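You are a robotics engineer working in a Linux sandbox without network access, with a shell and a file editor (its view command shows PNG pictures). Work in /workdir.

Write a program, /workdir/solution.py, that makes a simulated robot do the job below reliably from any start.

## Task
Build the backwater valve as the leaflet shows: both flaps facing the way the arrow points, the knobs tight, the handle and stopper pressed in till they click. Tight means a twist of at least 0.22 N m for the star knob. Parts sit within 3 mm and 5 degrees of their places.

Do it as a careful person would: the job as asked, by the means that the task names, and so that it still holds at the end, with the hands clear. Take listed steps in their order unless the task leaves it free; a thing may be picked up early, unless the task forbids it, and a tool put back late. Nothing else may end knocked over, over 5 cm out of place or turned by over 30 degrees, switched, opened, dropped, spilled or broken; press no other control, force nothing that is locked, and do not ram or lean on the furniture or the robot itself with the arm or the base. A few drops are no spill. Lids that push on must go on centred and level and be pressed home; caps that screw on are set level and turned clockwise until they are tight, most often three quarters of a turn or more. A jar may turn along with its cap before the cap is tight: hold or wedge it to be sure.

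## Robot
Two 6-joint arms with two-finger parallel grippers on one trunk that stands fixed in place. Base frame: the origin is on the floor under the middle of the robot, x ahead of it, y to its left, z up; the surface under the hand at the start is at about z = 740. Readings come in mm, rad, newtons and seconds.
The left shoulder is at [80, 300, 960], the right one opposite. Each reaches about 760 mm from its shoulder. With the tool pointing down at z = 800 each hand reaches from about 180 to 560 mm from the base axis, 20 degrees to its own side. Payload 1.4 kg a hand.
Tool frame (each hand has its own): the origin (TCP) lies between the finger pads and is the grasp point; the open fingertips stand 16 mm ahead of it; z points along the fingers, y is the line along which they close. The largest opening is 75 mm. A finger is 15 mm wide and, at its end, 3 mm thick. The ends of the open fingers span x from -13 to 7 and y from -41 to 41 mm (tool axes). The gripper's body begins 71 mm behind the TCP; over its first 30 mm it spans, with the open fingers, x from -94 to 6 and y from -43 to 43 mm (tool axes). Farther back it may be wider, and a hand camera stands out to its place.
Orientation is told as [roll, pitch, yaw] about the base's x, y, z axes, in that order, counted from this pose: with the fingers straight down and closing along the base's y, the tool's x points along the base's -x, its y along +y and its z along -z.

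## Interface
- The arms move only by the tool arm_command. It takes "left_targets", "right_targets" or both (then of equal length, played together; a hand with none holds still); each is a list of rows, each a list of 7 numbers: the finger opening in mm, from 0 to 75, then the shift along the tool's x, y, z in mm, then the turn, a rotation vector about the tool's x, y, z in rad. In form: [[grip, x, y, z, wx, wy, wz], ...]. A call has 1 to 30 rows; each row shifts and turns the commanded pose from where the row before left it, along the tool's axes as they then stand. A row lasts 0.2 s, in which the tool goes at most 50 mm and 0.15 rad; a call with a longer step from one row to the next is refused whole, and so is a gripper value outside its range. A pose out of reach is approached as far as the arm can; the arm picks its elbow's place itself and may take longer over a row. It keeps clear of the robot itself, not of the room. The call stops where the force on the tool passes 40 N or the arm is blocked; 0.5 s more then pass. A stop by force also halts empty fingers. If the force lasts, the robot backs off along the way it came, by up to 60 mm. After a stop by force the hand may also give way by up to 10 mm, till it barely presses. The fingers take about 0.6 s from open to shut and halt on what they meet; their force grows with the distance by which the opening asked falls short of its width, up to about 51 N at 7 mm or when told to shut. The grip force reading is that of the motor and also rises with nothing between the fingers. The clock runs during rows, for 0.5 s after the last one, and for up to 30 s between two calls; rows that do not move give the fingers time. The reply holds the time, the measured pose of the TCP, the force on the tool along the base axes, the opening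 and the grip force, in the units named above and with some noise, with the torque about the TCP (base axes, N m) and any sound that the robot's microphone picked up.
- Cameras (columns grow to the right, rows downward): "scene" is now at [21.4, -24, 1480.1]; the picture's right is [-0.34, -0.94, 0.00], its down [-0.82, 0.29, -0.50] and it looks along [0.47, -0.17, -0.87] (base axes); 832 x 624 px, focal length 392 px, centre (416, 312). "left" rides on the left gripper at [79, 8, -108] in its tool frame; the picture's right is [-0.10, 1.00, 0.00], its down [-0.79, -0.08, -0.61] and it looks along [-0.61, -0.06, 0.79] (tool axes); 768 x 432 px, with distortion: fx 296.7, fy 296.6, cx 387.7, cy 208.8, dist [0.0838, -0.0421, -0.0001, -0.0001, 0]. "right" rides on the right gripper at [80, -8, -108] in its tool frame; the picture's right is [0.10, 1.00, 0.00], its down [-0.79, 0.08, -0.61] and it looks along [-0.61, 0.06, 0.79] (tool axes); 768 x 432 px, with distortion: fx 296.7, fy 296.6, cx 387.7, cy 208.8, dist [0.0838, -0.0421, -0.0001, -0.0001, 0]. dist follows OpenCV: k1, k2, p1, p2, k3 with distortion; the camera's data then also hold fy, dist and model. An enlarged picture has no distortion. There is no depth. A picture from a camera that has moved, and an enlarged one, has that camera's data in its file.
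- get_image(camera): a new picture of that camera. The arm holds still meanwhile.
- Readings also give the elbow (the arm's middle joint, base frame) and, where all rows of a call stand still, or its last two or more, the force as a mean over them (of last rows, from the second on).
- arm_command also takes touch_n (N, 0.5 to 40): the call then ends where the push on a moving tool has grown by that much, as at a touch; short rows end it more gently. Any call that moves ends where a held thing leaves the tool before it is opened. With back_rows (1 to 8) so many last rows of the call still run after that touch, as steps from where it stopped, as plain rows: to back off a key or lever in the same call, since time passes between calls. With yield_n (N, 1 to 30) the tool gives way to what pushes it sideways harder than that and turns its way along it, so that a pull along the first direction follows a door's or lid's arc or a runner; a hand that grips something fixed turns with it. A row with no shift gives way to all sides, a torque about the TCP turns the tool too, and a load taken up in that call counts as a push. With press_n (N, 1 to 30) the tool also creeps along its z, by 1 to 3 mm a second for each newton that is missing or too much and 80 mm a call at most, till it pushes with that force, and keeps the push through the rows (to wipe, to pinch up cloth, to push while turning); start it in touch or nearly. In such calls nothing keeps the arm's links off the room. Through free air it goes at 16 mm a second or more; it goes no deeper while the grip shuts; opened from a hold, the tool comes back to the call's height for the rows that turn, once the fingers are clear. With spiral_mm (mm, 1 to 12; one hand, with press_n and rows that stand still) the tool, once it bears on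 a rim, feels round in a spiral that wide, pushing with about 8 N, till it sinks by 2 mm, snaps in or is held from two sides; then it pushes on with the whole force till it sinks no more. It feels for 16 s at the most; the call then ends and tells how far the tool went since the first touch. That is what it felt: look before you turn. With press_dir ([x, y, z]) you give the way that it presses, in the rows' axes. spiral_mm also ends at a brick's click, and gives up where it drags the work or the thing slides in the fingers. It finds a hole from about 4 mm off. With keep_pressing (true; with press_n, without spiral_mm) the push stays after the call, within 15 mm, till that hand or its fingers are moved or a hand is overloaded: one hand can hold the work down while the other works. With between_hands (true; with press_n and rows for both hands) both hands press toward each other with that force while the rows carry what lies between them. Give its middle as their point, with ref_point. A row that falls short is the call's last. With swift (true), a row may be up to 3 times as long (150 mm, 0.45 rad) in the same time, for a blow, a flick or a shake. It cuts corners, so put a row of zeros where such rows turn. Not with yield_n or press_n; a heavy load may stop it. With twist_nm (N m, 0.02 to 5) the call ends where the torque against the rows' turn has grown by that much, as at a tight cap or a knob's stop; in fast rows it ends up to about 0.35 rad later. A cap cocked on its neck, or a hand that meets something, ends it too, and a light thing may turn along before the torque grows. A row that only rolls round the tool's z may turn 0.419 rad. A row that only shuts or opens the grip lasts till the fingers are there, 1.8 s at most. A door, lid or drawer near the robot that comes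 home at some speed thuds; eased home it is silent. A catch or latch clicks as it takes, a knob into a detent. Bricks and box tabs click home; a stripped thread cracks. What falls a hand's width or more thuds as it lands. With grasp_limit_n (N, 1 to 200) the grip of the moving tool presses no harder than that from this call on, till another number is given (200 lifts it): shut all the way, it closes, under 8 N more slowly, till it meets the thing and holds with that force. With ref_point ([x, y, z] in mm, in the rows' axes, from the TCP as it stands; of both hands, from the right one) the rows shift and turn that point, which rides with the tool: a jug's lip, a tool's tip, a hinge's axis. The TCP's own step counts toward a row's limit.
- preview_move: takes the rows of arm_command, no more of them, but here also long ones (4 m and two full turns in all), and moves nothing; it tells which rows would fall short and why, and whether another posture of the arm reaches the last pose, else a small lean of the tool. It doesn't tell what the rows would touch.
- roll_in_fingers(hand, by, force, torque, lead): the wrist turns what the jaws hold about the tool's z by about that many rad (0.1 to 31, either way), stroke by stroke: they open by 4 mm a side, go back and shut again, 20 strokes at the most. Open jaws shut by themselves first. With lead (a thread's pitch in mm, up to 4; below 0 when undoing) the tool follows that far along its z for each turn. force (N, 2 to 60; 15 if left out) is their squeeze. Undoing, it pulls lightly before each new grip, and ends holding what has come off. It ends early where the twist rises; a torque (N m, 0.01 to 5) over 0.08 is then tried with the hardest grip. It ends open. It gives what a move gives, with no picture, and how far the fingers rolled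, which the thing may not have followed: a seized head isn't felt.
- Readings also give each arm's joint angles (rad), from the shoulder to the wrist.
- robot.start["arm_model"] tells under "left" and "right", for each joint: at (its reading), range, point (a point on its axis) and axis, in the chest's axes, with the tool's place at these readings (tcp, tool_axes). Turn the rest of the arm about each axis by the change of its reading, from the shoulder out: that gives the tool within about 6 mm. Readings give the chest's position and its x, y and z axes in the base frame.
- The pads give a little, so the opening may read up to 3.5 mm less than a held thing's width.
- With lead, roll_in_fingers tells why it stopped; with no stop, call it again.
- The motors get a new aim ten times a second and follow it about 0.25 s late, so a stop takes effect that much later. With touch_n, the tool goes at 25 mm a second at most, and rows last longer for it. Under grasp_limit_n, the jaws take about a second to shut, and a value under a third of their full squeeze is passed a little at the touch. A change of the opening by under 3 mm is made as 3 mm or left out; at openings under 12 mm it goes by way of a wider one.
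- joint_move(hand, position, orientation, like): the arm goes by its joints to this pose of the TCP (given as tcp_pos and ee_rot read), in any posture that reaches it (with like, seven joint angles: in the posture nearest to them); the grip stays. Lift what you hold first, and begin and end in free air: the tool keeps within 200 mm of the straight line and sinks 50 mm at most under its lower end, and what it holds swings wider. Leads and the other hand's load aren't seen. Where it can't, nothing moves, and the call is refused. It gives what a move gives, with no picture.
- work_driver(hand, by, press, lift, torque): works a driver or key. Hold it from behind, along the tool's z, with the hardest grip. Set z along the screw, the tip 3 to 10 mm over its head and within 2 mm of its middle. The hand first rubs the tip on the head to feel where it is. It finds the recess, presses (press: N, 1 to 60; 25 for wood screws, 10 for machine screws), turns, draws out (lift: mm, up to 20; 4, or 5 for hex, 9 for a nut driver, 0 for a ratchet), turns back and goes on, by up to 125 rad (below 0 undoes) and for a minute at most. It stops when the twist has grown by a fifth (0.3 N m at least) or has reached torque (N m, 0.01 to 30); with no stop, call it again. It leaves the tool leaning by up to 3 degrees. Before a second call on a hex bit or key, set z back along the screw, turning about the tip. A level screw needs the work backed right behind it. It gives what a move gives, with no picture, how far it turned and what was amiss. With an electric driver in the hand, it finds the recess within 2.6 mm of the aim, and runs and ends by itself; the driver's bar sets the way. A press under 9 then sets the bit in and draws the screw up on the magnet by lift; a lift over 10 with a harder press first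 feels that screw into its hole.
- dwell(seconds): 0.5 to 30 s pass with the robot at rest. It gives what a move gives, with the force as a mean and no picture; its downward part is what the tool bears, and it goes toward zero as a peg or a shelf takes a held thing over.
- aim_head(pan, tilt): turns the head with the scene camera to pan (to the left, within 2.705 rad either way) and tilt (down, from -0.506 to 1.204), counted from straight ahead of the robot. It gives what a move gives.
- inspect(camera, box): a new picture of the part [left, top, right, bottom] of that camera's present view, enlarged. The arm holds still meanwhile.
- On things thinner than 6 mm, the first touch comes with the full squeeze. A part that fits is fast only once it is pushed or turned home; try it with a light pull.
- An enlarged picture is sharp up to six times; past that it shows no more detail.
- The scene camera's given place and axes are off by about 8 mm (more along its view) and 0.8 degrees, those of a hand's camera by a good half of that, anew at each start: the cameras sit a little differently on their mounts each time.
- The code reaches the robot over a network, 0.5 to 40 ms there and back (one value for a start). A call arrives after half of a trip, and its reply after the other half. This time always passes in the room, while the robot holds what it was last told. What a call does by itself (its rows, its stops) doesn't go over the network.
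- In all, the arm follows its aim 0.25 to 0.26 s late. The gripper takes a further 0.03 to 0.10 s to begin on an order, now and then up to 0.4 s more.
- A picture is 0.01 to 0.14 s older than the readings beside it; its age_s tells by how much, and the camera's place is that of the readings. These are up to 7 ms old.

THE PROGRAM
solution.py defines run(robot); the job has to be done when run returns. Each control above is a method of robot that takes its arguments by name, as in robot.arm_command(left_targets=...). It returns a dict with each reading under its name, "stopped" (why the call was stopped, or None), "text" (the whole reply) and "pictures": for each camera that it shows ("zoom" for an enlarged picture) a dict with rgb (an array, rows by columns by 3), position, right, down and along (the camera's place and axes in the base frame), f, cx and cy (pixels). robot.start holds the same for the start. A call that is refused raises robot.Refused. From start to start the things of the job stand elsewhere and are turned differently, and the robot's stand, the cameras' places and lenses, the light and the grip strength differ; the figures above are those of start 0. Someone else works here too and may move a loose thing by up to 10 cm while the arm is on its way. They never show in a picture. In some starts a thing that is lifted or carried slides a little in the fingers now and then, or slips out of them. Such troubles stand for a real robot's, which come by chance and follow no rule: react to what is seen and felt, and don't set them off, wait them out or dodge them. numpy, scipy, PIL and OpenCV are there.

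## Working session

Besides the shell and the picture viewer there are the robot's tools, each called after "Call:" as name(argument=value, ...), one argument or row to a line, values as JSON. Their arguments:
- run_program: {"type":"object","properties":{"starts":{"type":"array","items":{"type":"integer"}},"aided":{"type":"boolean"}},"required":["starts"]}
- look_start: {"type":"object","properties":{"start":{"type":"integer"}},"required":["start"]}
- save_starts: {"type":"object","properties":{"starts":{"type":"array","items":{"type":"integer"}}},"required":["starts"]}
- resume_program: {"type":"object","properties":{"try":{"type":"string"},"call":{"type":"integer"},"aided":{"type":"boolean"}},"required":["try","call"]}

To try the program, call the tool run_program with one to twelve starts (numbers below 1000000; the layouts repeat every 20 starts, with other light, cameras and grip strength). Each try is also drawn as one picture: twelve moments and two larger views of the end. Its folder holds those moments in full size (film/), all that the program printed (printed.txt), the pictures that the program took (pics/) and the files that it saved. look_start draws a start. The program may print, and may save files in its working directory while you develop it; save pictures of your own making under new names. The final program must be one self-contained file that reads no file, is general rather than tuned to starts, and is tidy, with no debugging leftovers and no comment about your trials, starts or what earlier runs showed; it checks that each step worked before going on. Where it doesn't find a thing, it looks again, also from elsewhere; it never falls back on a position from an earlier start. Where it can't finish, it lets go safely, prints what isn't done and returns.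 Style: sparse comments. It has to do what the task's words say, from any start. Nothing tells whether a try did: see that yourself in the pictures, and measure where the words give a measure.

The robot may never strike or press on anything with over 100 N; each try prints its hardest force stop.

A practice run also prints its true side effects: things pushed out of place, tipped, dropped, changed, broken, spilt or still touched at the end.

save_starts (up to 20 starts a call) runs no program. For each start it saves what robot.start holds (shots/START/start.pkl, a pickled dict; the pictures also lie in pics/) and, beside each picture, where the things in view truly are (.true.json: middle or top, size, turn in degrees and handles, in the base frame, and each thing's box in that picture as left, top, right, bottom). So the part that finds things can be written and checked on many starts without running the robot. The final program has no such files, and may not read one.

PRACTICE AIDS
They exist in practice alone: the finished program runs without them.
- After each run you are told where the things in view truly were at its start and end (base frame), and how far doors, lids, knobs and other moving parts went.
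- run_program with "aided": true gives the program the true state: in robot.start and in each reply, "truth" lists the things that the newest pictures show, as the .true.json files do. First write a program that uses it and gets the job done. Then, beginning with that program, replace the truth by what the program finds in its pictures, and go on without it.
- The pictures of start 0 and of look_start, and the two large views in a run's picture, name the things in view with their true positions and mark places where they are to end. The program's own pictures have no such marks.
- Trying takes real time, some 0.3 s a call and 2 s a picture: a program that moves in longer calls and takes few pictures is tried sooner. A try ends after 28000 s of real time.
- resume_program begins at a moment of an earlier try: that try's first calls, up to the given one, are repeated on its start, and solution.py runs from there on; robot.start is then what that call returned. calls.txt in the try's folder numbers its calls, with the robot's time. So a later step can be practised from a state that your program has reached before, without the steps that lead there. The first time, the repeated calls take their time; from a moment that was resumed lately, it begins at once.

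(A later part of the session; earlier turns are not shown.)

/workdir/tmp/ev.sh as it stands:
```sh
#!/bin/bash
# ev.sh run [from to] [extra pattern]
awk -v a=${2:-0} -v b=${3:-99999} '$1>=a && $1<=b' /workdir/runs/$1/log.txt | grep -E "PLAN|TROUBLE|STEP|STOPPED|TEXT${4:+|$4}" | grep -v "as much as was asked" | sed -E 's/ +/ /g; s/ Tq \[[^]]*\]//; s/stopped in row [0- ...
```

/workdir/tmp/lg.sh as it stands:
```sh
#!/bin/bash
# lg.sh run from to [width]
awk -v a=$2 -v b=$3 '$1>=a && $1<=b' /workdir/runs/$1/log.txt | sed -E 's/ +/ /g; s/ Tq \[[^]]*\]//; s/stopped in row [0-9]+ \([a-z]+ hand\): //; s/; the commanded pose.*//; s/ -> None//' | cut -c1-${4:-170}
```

```bash
cd /workdir && tmp/lg.sh 027_start9 385 418 200 | grep -E "send|gauge <|start_thread|screw" ; tmp/ev.sh 027_start9 440 560 '~ examine|`examine|clasp|hold_in|send' | cut -c1-170 | head -30;  tmp/lg.sh 027_start1 560 625 200 | grep -E "send|start_thread|screw|examine|STOPP|PLAN|clasp|spot K"
```

```text
 385 775s send {'twist_nm': 0.25} | at [-104.1 66.5 37.9] lag [-5.2 -2.4 3.7] open 37.1 F [-2. 1. 0.]
 387 780s send {'twist_nm': 0.25} | at [-104.8 67.7 37.7] lag [-4.1 -1.7 3.7] open 35.8 F [-1. 0. -0.]
 389 786s send {'twist_nm': 0.25} | at [-103.9 66.8 39. ] lag [-5. -2.6 5.1] open 36.8 F [-3. 2. -0.]
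 391 791s send {'twist_nm': 0.25} | at [-105. 67.5 38.9] lag [-4.3 -1.5 5.1] open 35.8 F [-2. 1. 0.]
 393 796s send {'twist_nm': 0.25} | at [-103.7 66.3 38.5] lag [-5.4 -2.8 4.8] open 36.8 F [-1. 1. 1.]
 395 801s send {'twist_nm': 0.25} | at [-104.9 67.3 38.2] lag [-4.5 -1.6 4.6] open 35.8 F [-4. 3. -0.]
 397 807s send {'twist_nm': 0.25} | at [-103.4 66.4 38.6] lag [-5.3 -3.1 5.1] open 36.5 F [-5. 2. -1.]
 399 813s send {'twist_nm': 0.25} | at [-104.9 66.9 38.6] lag [-4.9 -1.6 5.3] open 35.5 F [-5. 2. 1.]
 401 819s send {'twist_nm': 0.25} | at [-103.4 65.6 37.9] lag [-6.2 -3.1 4.7] open 35.8 F [-3. 3. -0.]
 403 824s send {'twist_nm': 0.25} | at [-104.9 67. 39. ] lag [-4.8 -1.6 5.9] open 35.5 F [-3. 2. 0.]
 405 829s send {'twist_nm': 0.25} | at [-103.5 65.6 37.6] lag [-6.1 -3. 4.7] open 35.8 F [-3. 2. 1.]
 407 834s send {'twist_nm': 0.25} | at [-105.2 67. 38.2] lag [-4.8 -1.3 5.4] open 35.8 F [0. 1. 0.]
 409 839s send {'twist_nm': 0.25} | at [-104.1 64.7 38.5] lag [-7.1 -2.4 5.8] open 35.5 F [-5. 3. 1.]
 411 845s send {'twist_nm': 0.25} | at [-105. 66.6 38.8] lag [-5.2 -1.5 6.2] open 35.8 F [2. 0. 0.]
 413 850s send {'twist_nm': 0.25} | at [-103.9 65.1 38.2] lag [-6.6 -2.6 5.7] open 35.5 F [-0. 1. 0.]
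 415 856s send {'twist_nm': 0.25} | at [-105.3 66.2 38.1] lag [-5.6 -1.2 5.8] open 36.2 F [-1. 2. 3.]
 417 862s send {'twist_nm': 0.25} | at [-104.2 64.4 39.3] lag [-7.4 -2.3 7.1] open 35.2 F [1. 0. 3.]
 469 986s ~ examine KNOB sup 0.88 n 150 moved [ 0.1 -0. -3.4 -0.3 0.5 5. ]
 469 986s `examine -> True 
 469 986s hold_in_place knob 1 ((0.00 (<-97.0,73.5,15.0 y5 t0> <-97.0,73.5,15.0 y-31 t0> <-97.0,73.5,15.0 y-67 t0>)) (0.70 (<-97.0,73.5,15.0 y5 t0> <-97.0,73.5,15.0 y-13 
 469 986s PLAN knob 1 1.5: (take left w38([0,1,12] 52)) put <-97.0,73.5,15.0 y-31 t0>
 479 1003s clasp left knob 1 w38([0,1,12] 52) | at [-100.5 66.7 32.8] lag [ 0.2 2.2 -1.3] open 36.8 F [ 2. -1. 2.] 
 479 1003s `hold_in_place -> (left (<-97.0,73.5,15.0 y5 t0> <-97.0,73.5,15.0 y-13 t0> <-97.0,73.5,15.0 y-31 t0>)) 
 480 1006s send {'twist_nm': 0.25} | at [-104.5 68.4 31.5] lag [ 5.7 -1.5 8.9] open 36.8 F [-2. 0. 2.]
 483 1010s STOPPED the torque grew by the amount asked
 483 1010s send {'twist_nm': 0.25} | at [-103.9 68.6 32.6] lag [0. 0. 0.] open 36.8 F [1. 0. 3.]
 485 1012s STOPPED the torque grew by the amount asked
 485 1012s send {'twist_nm': 0.36} | at [-103.9 68.4 31.8] lag [0. 0. 0.] open 36.8 F [1. 0. 1.]
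 490 1023s ~ examine KNOB sup 0.86 n 148 moved [ 0.1 -0.1 0.5 -0.2 0.2 -0.8]
 490 1023s `examine -> True 
 490 1023s === STEP knob 2
 491 1023s PLAN knob 2 0.2: (take right w37([-1,1,12] 52)) put <97.0,77.0,18.0 y84 t0>
 498 1036s clasp right knob 2 w37([-1,1,12] 52) | at [ 173.5 -148.8 -129.2] lag [-0.2 -0.4 -0.6] open 36.2 F [0. 1. 0.] 
 500 1038s PLAN knob 2 0.2: put <97.0,77.0,18.0 y84 t0>
 529 1087s send {} | at [103.6 70.5 39.1] lag [4.1 1.7 7. ] open 35.8 F [ 2. -1. 4.]
 530 1088s send {'twist_nm': 0.25} | at [100.9 68.7 39.5] lag [5.9 1.2 9.7] open 35.8 F [ 1. -0. 6.]
 533 1093s send {'twist_nm': 0.25} | at [94.7 69.5 39.8] lag [ 0.6 -1.6 0.9] open 35.8 F [-2. -0. -2.]
 535 1100s send {'twist_nm': 0.25} | at [93.8 70.7 39.8] lag [ 1.8 -0.7 1. ] open 36.5 F [0. 0. 0.]
 537 1107s send {'twist_nm': 0.25} | at [94.2 71.7 39.8] lag [ 2.8 -1.1 1.3] open 36.5 F [ 2. -2. -0.]
 539 1114s send {'twist_nm': 0.25} | at [93.9 71.4 39.3] lag [ 2.5 -0.8 1. ] open 36.5 F [-3. -2. -1.]
 541 1120s send {'twist_nm': 0.25} | at [94. 70.9 39.3] lag [ 2. -0.9 1.3] open 36.5 F [-1. -2. -0.]
 543 1127s send {'twist_nm': 0.25} | at [94.2 71.8 38.7] lag [ 2.9 -1. 0.9] open 36.2 F [ 1. -0. -0.]
 545 1134s send {'twist_nm': 0.25} | at [94.1 71.3 37.8] lag [ 2.5 -0.9 0.3] open 36.2 F [ 2. -2. 0.]
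 547 1141s send {'twist_nm': 0.25} | at [94.1 72.3 38. ] lag [ 3.4 -0.9 0.7] open 36.5 F [ 3. -1. 0.]
 549 1148s send {'twist_nm': 0.25} | at [94.2 72.3 37.2] lag [ 3.5 -1. 0.2] open 36.2 F [ 3. -0. -0.]
 551 1155s send {'twist_nm': 0.25} | at [94.1 71.9 37.4] lag [ 3.1 -1. 0.6] open 36.2 F [ 6. -0. 1.]
 553 1163s send {'twist_nm': 0.25} | at [93.8 71.9 36.2] lag [ 3.1 -0.7 -0.4] open 36.2 F [-0. -2. 0.]
 561 1065s send {} | at [106.4 67.7 38.9] lag [ 5.2 -1. 6.8] open 36.2 F [0. 0. 1.]
 561 1065s screw right (97.00 77.00) 1.26
 561 1065s start_thread right <103.8,68.4,38.2 y-59 t129> [ 648.56 -188.7 908. ]
 562 1066s send {'twist_nm': 0.25} | at [101.9 65.4 38.1] lag [ 5.4 -0.8 8.7] open 36.2 F [-0. -1. 4.]
 564 1069s `start_thread -> 0.39 
 565 1071s send {'twist_nm': 0.25} | at [96.3 51. 11.5] lag [-13.2 -4. -23.4] open 35.8 F [ 11. 1. -13.]
 567 1079s send {'twist_nm': 0.25} | at [97. 51.7 13. ] lag [-12.4 -4.7 -21.7] open 36.2 F [ 10. 0. -12.]
 569 1085s send {'twist_nm': 0.25} | at [96.5 52.3 7.9] lag [-12. -4.2 -26.7] open 36.2 F [ 16. 2. -15.]
 571 1092s send {'twist_nm': 0.25} | at [96.4 54. 14. ] lag [-10.3 -4.2 -20.6] open 36.2 F [ 14. 1. -12.]
 573 1099s send {'twist_nm': 0.25} | at [95.3 52.8 11.5] lag [-11.7 -3.1 -22.9] open 36.2 F [ 11. 1. -11.]
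 575 1106s send {'twist_nm': 0.25} | at [96.7 52.3 10.4] lag [-12.2 -4.4 -23.5] open 36.5 F [ 8. -0. -12.]
 577 1113s send {'twist_nm': 0.25} | at [97.3 52.1 10.8] lag [-12.5 -5.1 -22.8] open 36.5 F [ 7. -3. -11.]
 579 1121s send {'twist_nm': 0.25} | at [96.8 53.2 11.3] lag [-11.5 -4.6 -22.3] open 36.5 F [ 10. -1. -12.]
 581 1127s send {'twist_nm': 0.25} | at [96. 53.8 11.4] lag [-10.9 -3.8 -22.1] open 36.5 F [ 13. 1. -14.]
 583 1134s send {'twist_nm': 0.25} | at [95.7 53.2 10.9] lag [-11.6 -3.6 -22.3] open 36.5 F [ 12. 0. -15.]
 585 1141s send {'twist_nm': 0.25} | at [95.9 53.2 10.8] lag [-11.7 -3.8 -22.2] open 36.5 F [ 10. 1. -11.]
 587 1148s send {'twist_nm': 0.25} | at [96.3 51.5 6.9] lag [-13.4 -4.2 -25.7] open 36.5 F [ 3. -3. -16.]
 589 1155s send {'twist_nm': 0.25} | at [97.4 51.5 8.6] lag [-13.5 -5.4 -23.7] open 36.5 F [ 6. -1. -13.]
 591 1162s STOPPED the torque grew by the amount asked
 591 1162s send {'twist_nm': 0.25} | at [95.9 55.4 12. ] lag [0. 0. 0.] open 36.5 F [9. 2. 1.]
 593 1165s STOPPED the torque grew by the amount asked
 593 1165s send {'twist_nm': 0.36} | at [87.8 61.6 15. ] lag [0. 0. 0.] open 33.3 F [ 5. -0. 2.]
 598 1183s examine knob 2 <97.0,77.0,11.0 y47 t0> (1.50 0.30)
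 599 1183s ~ examine KNOB sup 0.91 n 169 moved [ 0.3 -0. 4.4 -0.6 0.4 3.8]
 602 1194s ~ examine KNOB sup 0.33 n 57 moved [ 0.5 -0.9 -3.8 -0.5 -0.1 -9.9]
 607 1210s ~ examine KNOB sup 0.28 n 80 moved [ 0.8 -0.5 12.1 -0. -0.2 -0.1]
 607 1210s `examine -> False 
 608 1210s ~ review STOPPER sup 0.68 n 39 moved [-0.6 1.8 -0.1 -0. -0. 0. ]
 608 1210s PLAN knob 2 0.3 cpu 0.0: (take right w37([1,1,12] 52)) put <97.3,77.2,15.4 y-21 t1>
 611 1217s ~ spot KNOB sup 0.81 n 150 moved [-0.2 1.7 0.4 0.5 -0.6 0.9]
 616 1222s ~ spot KNOB sup 0.78 n 155 moved [-0. -0.3 0.4 0.5 -0.5 0.8]
 619 1226s clasp right knob 2 w37([1,1,12] 52) | at [104.9 72.4 36. ] lag [ 0.8 -0. -0.2] open 36.2 F [ 1. -0. 2.] 
 619 1226s screw right (97.00 77.00) 1.26
 619 1226s start_thread right <105.7,72.1,36.1 y-37 t127> [ 648.56 -188.7 906.23]
 620 1228s STOPPED the torque grew by the amount asked
 620 1228s send {'twist_nm': 0.25} | at [104.2 71.9 35.5] lag [0. 0. 0.] open 36.2 F [-3. -0. 0.]
 622 1230s `start_thread -> 0.05 
 623 1232s send {'twist_nm': 0.25} | at [94. 66.5 35.7] lag [-0.7 1. -0.3] open 36.2 F [-1. -0. -0.]
 625 1240s send {'twist_nm': 0.25} | at [95.3 67.6 36.4] lag [ 0.5 -0.2 0.6] open 35.8 F [-2. -1. -0.]
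```

```bash
cd /workdir; wc -l src/*.py; cat tmp/ed.py
```

```text
   326 src/act.py
   382 src/arm.py
   165 src/dev.py
    53 src/dev0.py
   183 src/geo.py
    55 src/hand.py
   380 src/job.py
   149 src/parts.py
   290 src/plan.py
   314 src/sur.py
   427 src/vis.py
  2724 total
class Ed:
    def __init__(s,name): s.p=f'/workdir/src/{name}.py';s.s=open(s.p).read()
    def __call__(s,a,b):
        assert s.s.count(a)==1,(s.p,s.s.count(a),a)
        s.s=s.s.replace(a,b);open(s.p,'w').write(s.s);return s
    def between(s,a,b,new):
        i=s.s.index(a);j=s.s.index(b,i+1);s.s=s.s[:i]+new+s.s[j:];open(s.p,'w').write(s.s);return s
```

```bash
cd /workdir; cat src/act.py
```

```text
# ---------------------------------------------------------------- handling things

ARM_SLOP, GRASP_SLOP = stiffness((2, 2, 2, 0.006, 0.006, 0.006)), vec(2.5, 0.6, 2.5, 0.012, 0.06, 0.012)
ALONG_PADS = vec(1, 0, 1, 0, 1, 0)
HEAD_SURE = stiffness((0.3, 0.3, 0.3, 0.001, 0.001, 0.001))
RUB = 2.5  # N
ON_BENCH, IN_HAND = (8, 8, 2.5, 0.01, 0.01, 0.1), (5, 5, 5, 0.02, 0.02, 0.02)


def in_series(*infos):
    """The information that is left when the errors of several measurements add up."""
    return np.linalg.inv(sum(np.linalg.inv(info + stiffness((100, 100, 100, 1, 1, 1))) for info in infos))


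def sideways_doubt(info, points, centre):
    """How far (mm, one sigma) these points may be off sideways."""
    J = np.array([np.r_[axis, np.cross(p - centre, axis)] for p in points for axis in np.eye(3)[:2]])
    return math.sqrt(((J @ np.linalg.inv(info)) * J).sum(1).max())


def grasp_slop(arm, scale=1.0):
    spread, axis = np.linalg.inv(stiffness(GRASP_SLOP * (1 + (scale - 1) * ALONG_PADS), arm.place()[:3, :3])), arm.held.T[:3, 2]
    spread[3:, 3:] += kind_of(arm.held.shape).spin ** 2 * np.outer(axis, axis)
    return np.linalg.inv(spread)


def between_pads(arm, grasp):
    """The nearest grasp that lies flat between the pads."""
    ideal = inv(arm.hold.T)
    return twisted(ideal, twist_between(ideal, grasp, TIPS) * ALONG_PADS, TIPS)


def edge_on(thing, view):
    return thing.shape is GATE and abs(unit(thing.middle() - view.T[:3, 3]) @ thing.T[:3, 0]) < 0.25


class Hands(Bench):
    def __init__(self, robot):
        super().__init__(robot)
        self.valve, self.built = BODY, ["body"]

    def holder(self, thing):
        return next((arm for arm in self.arms if arm.held is thing), None)

    # ---- measuring

    def spot(self, arm, thing, loose):
        """Fits a thing that this hand does not hold in its view; returns its pose if it is there."""
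        view = arm.look(thing.corners(), 14).without(thing.name)
        fit = find_edges(thing.shape, thing.T, [view], loose)
        if fit.support > 0.4 and coloured(SORTS[thing.name], fit.T, view, 0.3):
            return fit.T

    def regard(self, arm, view=None):
        """Finds how the held thing sits in the fingers; returns how sure that is."""
        thing, tool = arm.held, arm.place()
        if edge_on(thing, arm.sight()):
            return grasp_slop(arm)
        view = (view or arm.look(thing.corners(), 15)).without(thing.name)
        fits = [find_edges(thing.shape, tool @ arm.taken, [view], grasp_slop(arm, scale), apply(tool, TIPS)) for scale in (1, 3)]
        slid = fits[1].support > max(fits[0].support + 0.08, 0.5) and fits[1].count > 60
        fit = fits[slid]
        seen, arm.askew = fit.support > 0.4 and fit.count > 30, fit.support < 0.4 and fit.count > 60
        if arm.askew:
            raise Trouble(f"the {thing.name} does not sit right in the fingers")
        if seen:
            thing.T, arm.grasp = fit.T, inv(tool) @ fit.T
            arm.taken = between_pads(arm, arm.grasp) if slid else arm.taken
        return fit.info * seen + grasp_slop(arm)

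    def set_by_valve(self, arm, view, centre):
        """Corrects an arm, and its view, by how the valve shows; returns how sure that is."""
        prior = ARM_SLOP if arm.sure is None else arm.sure
        fit = find_edges(self.valve, self.body.T, [view.without(*self.built)], prior, centre)
        if fit.support < 0.45:
            return prior
        change = self.body.T @ inv(fit.T)
        view.T, arm.local = change @ view.T, change @ arm.local
        return fit.info + ARM_SLOP

    def gauge(self, arm, lead, watcher):
        """Finds where the held thing truly is against the valve; lead is its points that matter."""
        thing, centre = arm.held, apply(arm.place(), TIPS)
        points = apply(thing.T, lead)
        focus = np.r_[thing.corners(), points - 20 * UP]
        view = arm.look(focus, 45)
        in_hand, at_valve = self.regard(arm, view), self.set_by_valve(arm, view, centre)
        thing.T = T = arm.place() @ arm.grasp
        info = in_series(in_hand, at_valve)
        for camera in filter(None, (watcher, self.head)):
            gain = in_series(camera.sight().without(thing.name).information(thing.shape, T, centre), HEAD_SURE)
            gain = gain * (not edge_on(thing, camera.sight()))
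            if camera is watcher or sideways_doubt(info + gain, points, centre) < sideways_doubt(info, points, centre) - 0.06:
                view, sure = camera.look(focus, 50), HEAD_SURE
                if camera is watcher:
                    sure = watcher.sure = self.set_by_valve(watcher, view, centre)
                view = view.without(thing.name)
                fit = find_edges(thing.shape, thing.T, [view], in_series(info, sure) / 2, centre, spacing=4)
                if camera is watcher and edge_on(thing, arm.sight()):
                    slid = find_edges(thing.shape, thing.T, [view], in_series(info, sure, grasp_slop(arm, 3)), centre, spacing=4)
                    fit = slid if slid.support > fit.support + 0.08 else fit
                if fit.support > 0.4:
                    thing.T, info = fit.T, info + in_series(fit.info, sure)
        slid_by = np.linalg.solve(in_hand, in_series(in_hand, at_valve) @ twist_between(T, thing.T, centre))
        arm.grasp = inv(arm.place()) @ twisted(T, slid_by, centre)
        arm.taken = between_pads(arm, arm.grasp)
        arm.grasp = arm.taken if edge_on(thing, arm.sight()) else arm.grasp
        arm.local = thing.T @ inv(arm.place() @ arm.grasp) @ arm.local

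    def post_watcher(self, arm, poses, lead):
        """Sends the free hand to where its camera best adds to this one's view of the held thing."""
        watcher, thing, centre = self.other(arm), arm.held, apply(arm.place(), TIPS)

        def information(view, known=0):
            return in_series(view.without(thing.name).information(thing.shape, thing.T, centre) * (not edge_on(thing, view)) + known,
                             view.without(*self.built).information(self.valve, self.body.T, centre) + ARM_SLOP)

        def doubt(q):
            return sideways_doubt(known + information(watcher.sight(watcher.place(q) @ watcher.mount)), thing.corners(), centre)

        known = information(arm.sight(), grasp_slop(arm))
        obstacles = self.obstacles(watcher) + [b for P in poses for b in arm.bodies(arm.joints_for(P @ inv(arm.grasp))[0], OPEN)]
        for q in sorted(self.near_views(watcher, apply(poses[1], lead).mean(0), 180, 0.1, obstacles, 45, 40), key=doubt)[:3]:
            with contextlib.suppress(Trouble):
                watcher.travel(q, 40)
                return watcher

    # ---- taking and laying

    def reach_to(self, arm, T, speed):
        start = arm.place()
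        if arm.glide(T, speed, touch_n=14) or arm.settle(T, 1.2) > 6:
            arm.aim = arm.read
            arm.glide(start)
            raise Trouble(f"the {arm.name} hand met something")

    def clasp(self, arm, thing, grip):
        arm.fingers(0)
        if not -4.5 < arm.opening - grip.width < 3:
            arm.fingers(grip.opening)
            raise Trouble(f"the {thing.name} was not gripped")
        arm.held, arm.hold, arm.askew, thing.view = thing, grip._replace(width=arm.opening + 0.5), False, None
        arm.grasp = arm.taken = between_pads(arm, inv(arm.place()) @ thing.T)

    def unhand(self, arm, spare=None):
        thing, arm.held = arm.held, None
        arm.fingers(arm.hold.width + (spare or kind_of(thing.shape).spare))

    def draw_back(self, arm):
        arm.aim = arm.read
        arm.glide(shifted(arm.place(), 50 * arm.way_out(arm.place(), self.obstacles())[0]))

    def grab(self, thing, arm, grip):
        """Closes the hand on a thing where it is; tells whether it was still near enough to the plan for that."""
        planned = thing.T
        thing.missed.append((arm, grip))
        self.other(arm).retire()
        arm.fingers(grip.opening)
        way, _ = arm.way_out(planned @ grip.T, self.obstacles(), grip.opening)
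        arm.travel(shifted(planned @ grip.T, BACK_OFF * way))
        for by in (25, 0):
            T = self.spot(arm, thing, ON_BENCH)
            if T is None:
                del self.things[thing.name]
                raise Trouble(f"the {thing.name} is not where it was")
            thing.T = T
            moved = gap(planned @ grip.T, T @ grip.T)[0] > 12
            if moved or arm.joints_for(T @ grip.T)[1] < 0:
                thing.missed *= not moved
                return False
            self.reach_to(arm, shifted(T @ grip.T, by * way), 60 if by else 25)
        self.clasp(arm, thing, grip)
        thing.missed.clear()
        return True

    def take(self, thing, arm, grip):
        if self.grab(thing, arm, grip):
            thing.home = thing.T if thing.home is None else thing.home
            way, _ = arm.way_out(arm.place(), self.obstacles())
            T = shifted(arm.place(), lift_off(arm, thing, arm.place(), way, self.obstacles())[0])
            if arm.glide(T, 50):
                raise Trouble(f"the {thing.name} does not come free")
            arm.settle(T, 4, tries=2)
            self.regard(arm)

    def lay(self, arm, P):
        thing = arm.held
        arm.travel(shifted(P, kind_of(thing.shape).lift * UP) @ inv(arm.grasp))
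        self.regard(arm)
        arm.glide(shifted(P, 8 * UP) @ inv(arm.grasp), 40, touch_n=14)
        arm.glide(shifted(P, -3 * UP) @ inv(arm.grasp), 12, touch_n=6)
        self.unhand(arm)
        thing.T = P
        self.draw_back(arm)
        T = self.spot(arm, thing, ON_BENCH)
        if T is None:
            del self.things[thing.name]
            raise Trouble(f"the {thing.name} did not stay where it was laid")
        thing.T = T

    def set_down(self, arm):
        """Lets go of the held thing on any free spot of the bench, where it has to be found anew."""
        (bench, half), obstacles, load = self.top, self.obstacles(arm), apply(arm.grasp, arm.held.shape.cloud)
        for u in self.rng.uniform(-1, 1, (3000, 4)):
            T = pose(apply(bench, (*(u[:2] * half), 0)), tool_axes(math.pi * u[2], 0.6 + 0.6 * u[3]))
            T = shifted(T, (TABLE + 30 - apply(T, load)[:, 2].min()) * UP)
            if self.margin(apply(T, load)).min() > 120 and arm.room_at(T, obstacles, None, load) > 29:
                arm.travel(T)
                arm.glide(shifted(T, -34 * UP), 15, touch_n=6)
                name = arm.held.name
                self.unhand(arm, 25)
                self.draw_back(arm)
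                del self.things[name]
                return

    def hand_over(self, giver, P, taker, grip):
        thing = giver.held
        taker.retire()
        giver.travel(P @ inv(giver.grasp))
        self.regard(giver)
        taker.fingers(grip.opening)
        taker.travel(backed(thing.T @ grip.T, 60, 0))
        try:
            for by in (25, 0):
                T = self.spot(taker, thing, IN_HAND)
                if T is None:
                    raise Trouble(f"the {taker.name} hand's camera does not make out the {thing.name}")
                taker.local = thing.T @ inv(T) @ taker.local
                self.reach_to(taker, backed(thing.T @ grip.T, by, 0), 60 if by else 25)
            self.clasp(taker, thing, grip)
        except Trouble:
            taker.glide(backed(taker.place(), 45, 0), 50)
            raise
        self.unhand(giver, 20)
        giver.glide(backed(giver.place(), 60, 0))
        giver.retire()
        self.regard(taker)

    def bring(self, thing, goals):
        """Gets the thing into a hold from which it can reach a goal; returns the arm and that goal's poses."""
        for _ in range(10):
            (what, *step), arm = Planner(self, thing, goals).solve()[0], self.holder(thing)
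            if what == "put":
                return arm, step[0]
            if what == "take":
                self.take(thing, *step)
            elif what == "lay":
                self.lay(arm, *step)
            else:
                self.hand_over(arm, *step)
        raise Trouble(f"no good hold on the {thing.name}")

    # ---- putting in

    def line_up(self, arm, P, lead, watcher):
        for _ in range(3):
            arm.glide(P @ inv(arm.grasp), 40)
            arm.settle(P @ inv(arm.grasp), 1.0, apply(arm.grasp, lead), 3)
            before = apply(arm.held.T, lead)
            self.gauge(arm, lead, watcher)
            if np.abs(apply(arm.held.T, lead) - before)[:, :2].max() < 0.7:
                break
        arm.settle(P @ inv(arm.grasp), 0.6, apply(arm.grasp, lead), 8)

    def work_in(self, arm, P, force):
        """Bears on the held thing where it has come to rest, and rubs it round in a spiral so that it can slip in."""
        P = shifted(P, (arm.held.T - P)[2, 3] * UP)
        ways = [rz(k * math.pi / 4)[:, 0] * share for k, share in enumerate(np.r_[0, np.linspace(0, 1, 17), [1] * 6, 0.5, 0])]
        aims = [arm.aim_for(shifted(P, way) @ inv(arm.grasp), force * (0.9 * way - UP), P[:3, 3]) for way in ways]
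        arm.send(aims + aims[-1:])

    def lower(self, arm, end, short):
        """Takes the held thing down to the end in growing steps, working it past what it catches on."""
        step, stuck = 6.0, 0
        for _ in range(25):
            high = (arm.held.T - end)[2, 3]
            to = max(high - step, 0)
            arm.glide(shifted(end, to * UP) @ inv(arm.grasp), 20, touch_n=14)
            step, high = 1.6 * step, (arm.held.T - end)[2, 3]
            if high - to > 3.2 and high > short:
                self.work_in(arm, end, RUB * (1 + stuck))
                step, stuck = 6.0, (stuck + 1) * (high - (arm.held.T - end)[2, 3] < 2.5 + stuck)
            elif to == 0 or high - to > 3.2:
                return True
            if stuck == 3:
                break
        return False

    def put(self, thing, goals, lead, short):
        """Lowers the thing from a goal's first pose by way of the second to within short of the third, and holds on."""
        arm, poses = self.bring(thing, goals)
        self.other(arm).retire()
        arm.travel(poses[0] @ inv(arm.grasp))
        watcher = self.post_watcher(arm, poses, lead)
        self.gauge(arm, lead, watcher)
        for _ in range(4):
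            self.line_up(arm, poses[1], lead, watcher)
            if self.lower(arm, poses[2], short):
                self.gauge(arm, lead, watcher)
                off = apply(thing.T, lead) - apply(poses[2], lead)
                if np.linalg.norm(off[:, :2].mean(0)) < 5.5 and off[:, 2].max() < short + 2:
                    return arm, poses
            arm.glide(shifted(poses[1], 3 * UP) @ inv(arm.grasp), 30, touch_n=20)
        raise Trouble(f"the {thing.name} does not go in")

    def leave(self, arm):
        """Takes an open hand off the work, and both arms out of the way."""
        self.draw_back(arm)
        self.other(arm).retire()
        arm.retire()

    def clear_off(self, arm):
        """After a mishap: frees the hand from whatever it is close to, and parks the arm."""
        arm.aim = arm.read
        if not arm.held and arm.grip == 0:
            arm.fingers(arm.opening + 14)
        for _ in range(5):
            load = apply(arm.grasp, arm.held.shape.cloud) if arm.held else None
            if arm.room(arm.q, self.obstacles(arm), None, load) > 20:
                break
            arm.glide(shifted(arm.place(), 30 * UP) if arm.held else backed(arm.place(), 25, 0.5), 40)
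        if arm.held and arm.askew:
            self.set_down(arm)
        arm.retire()
```

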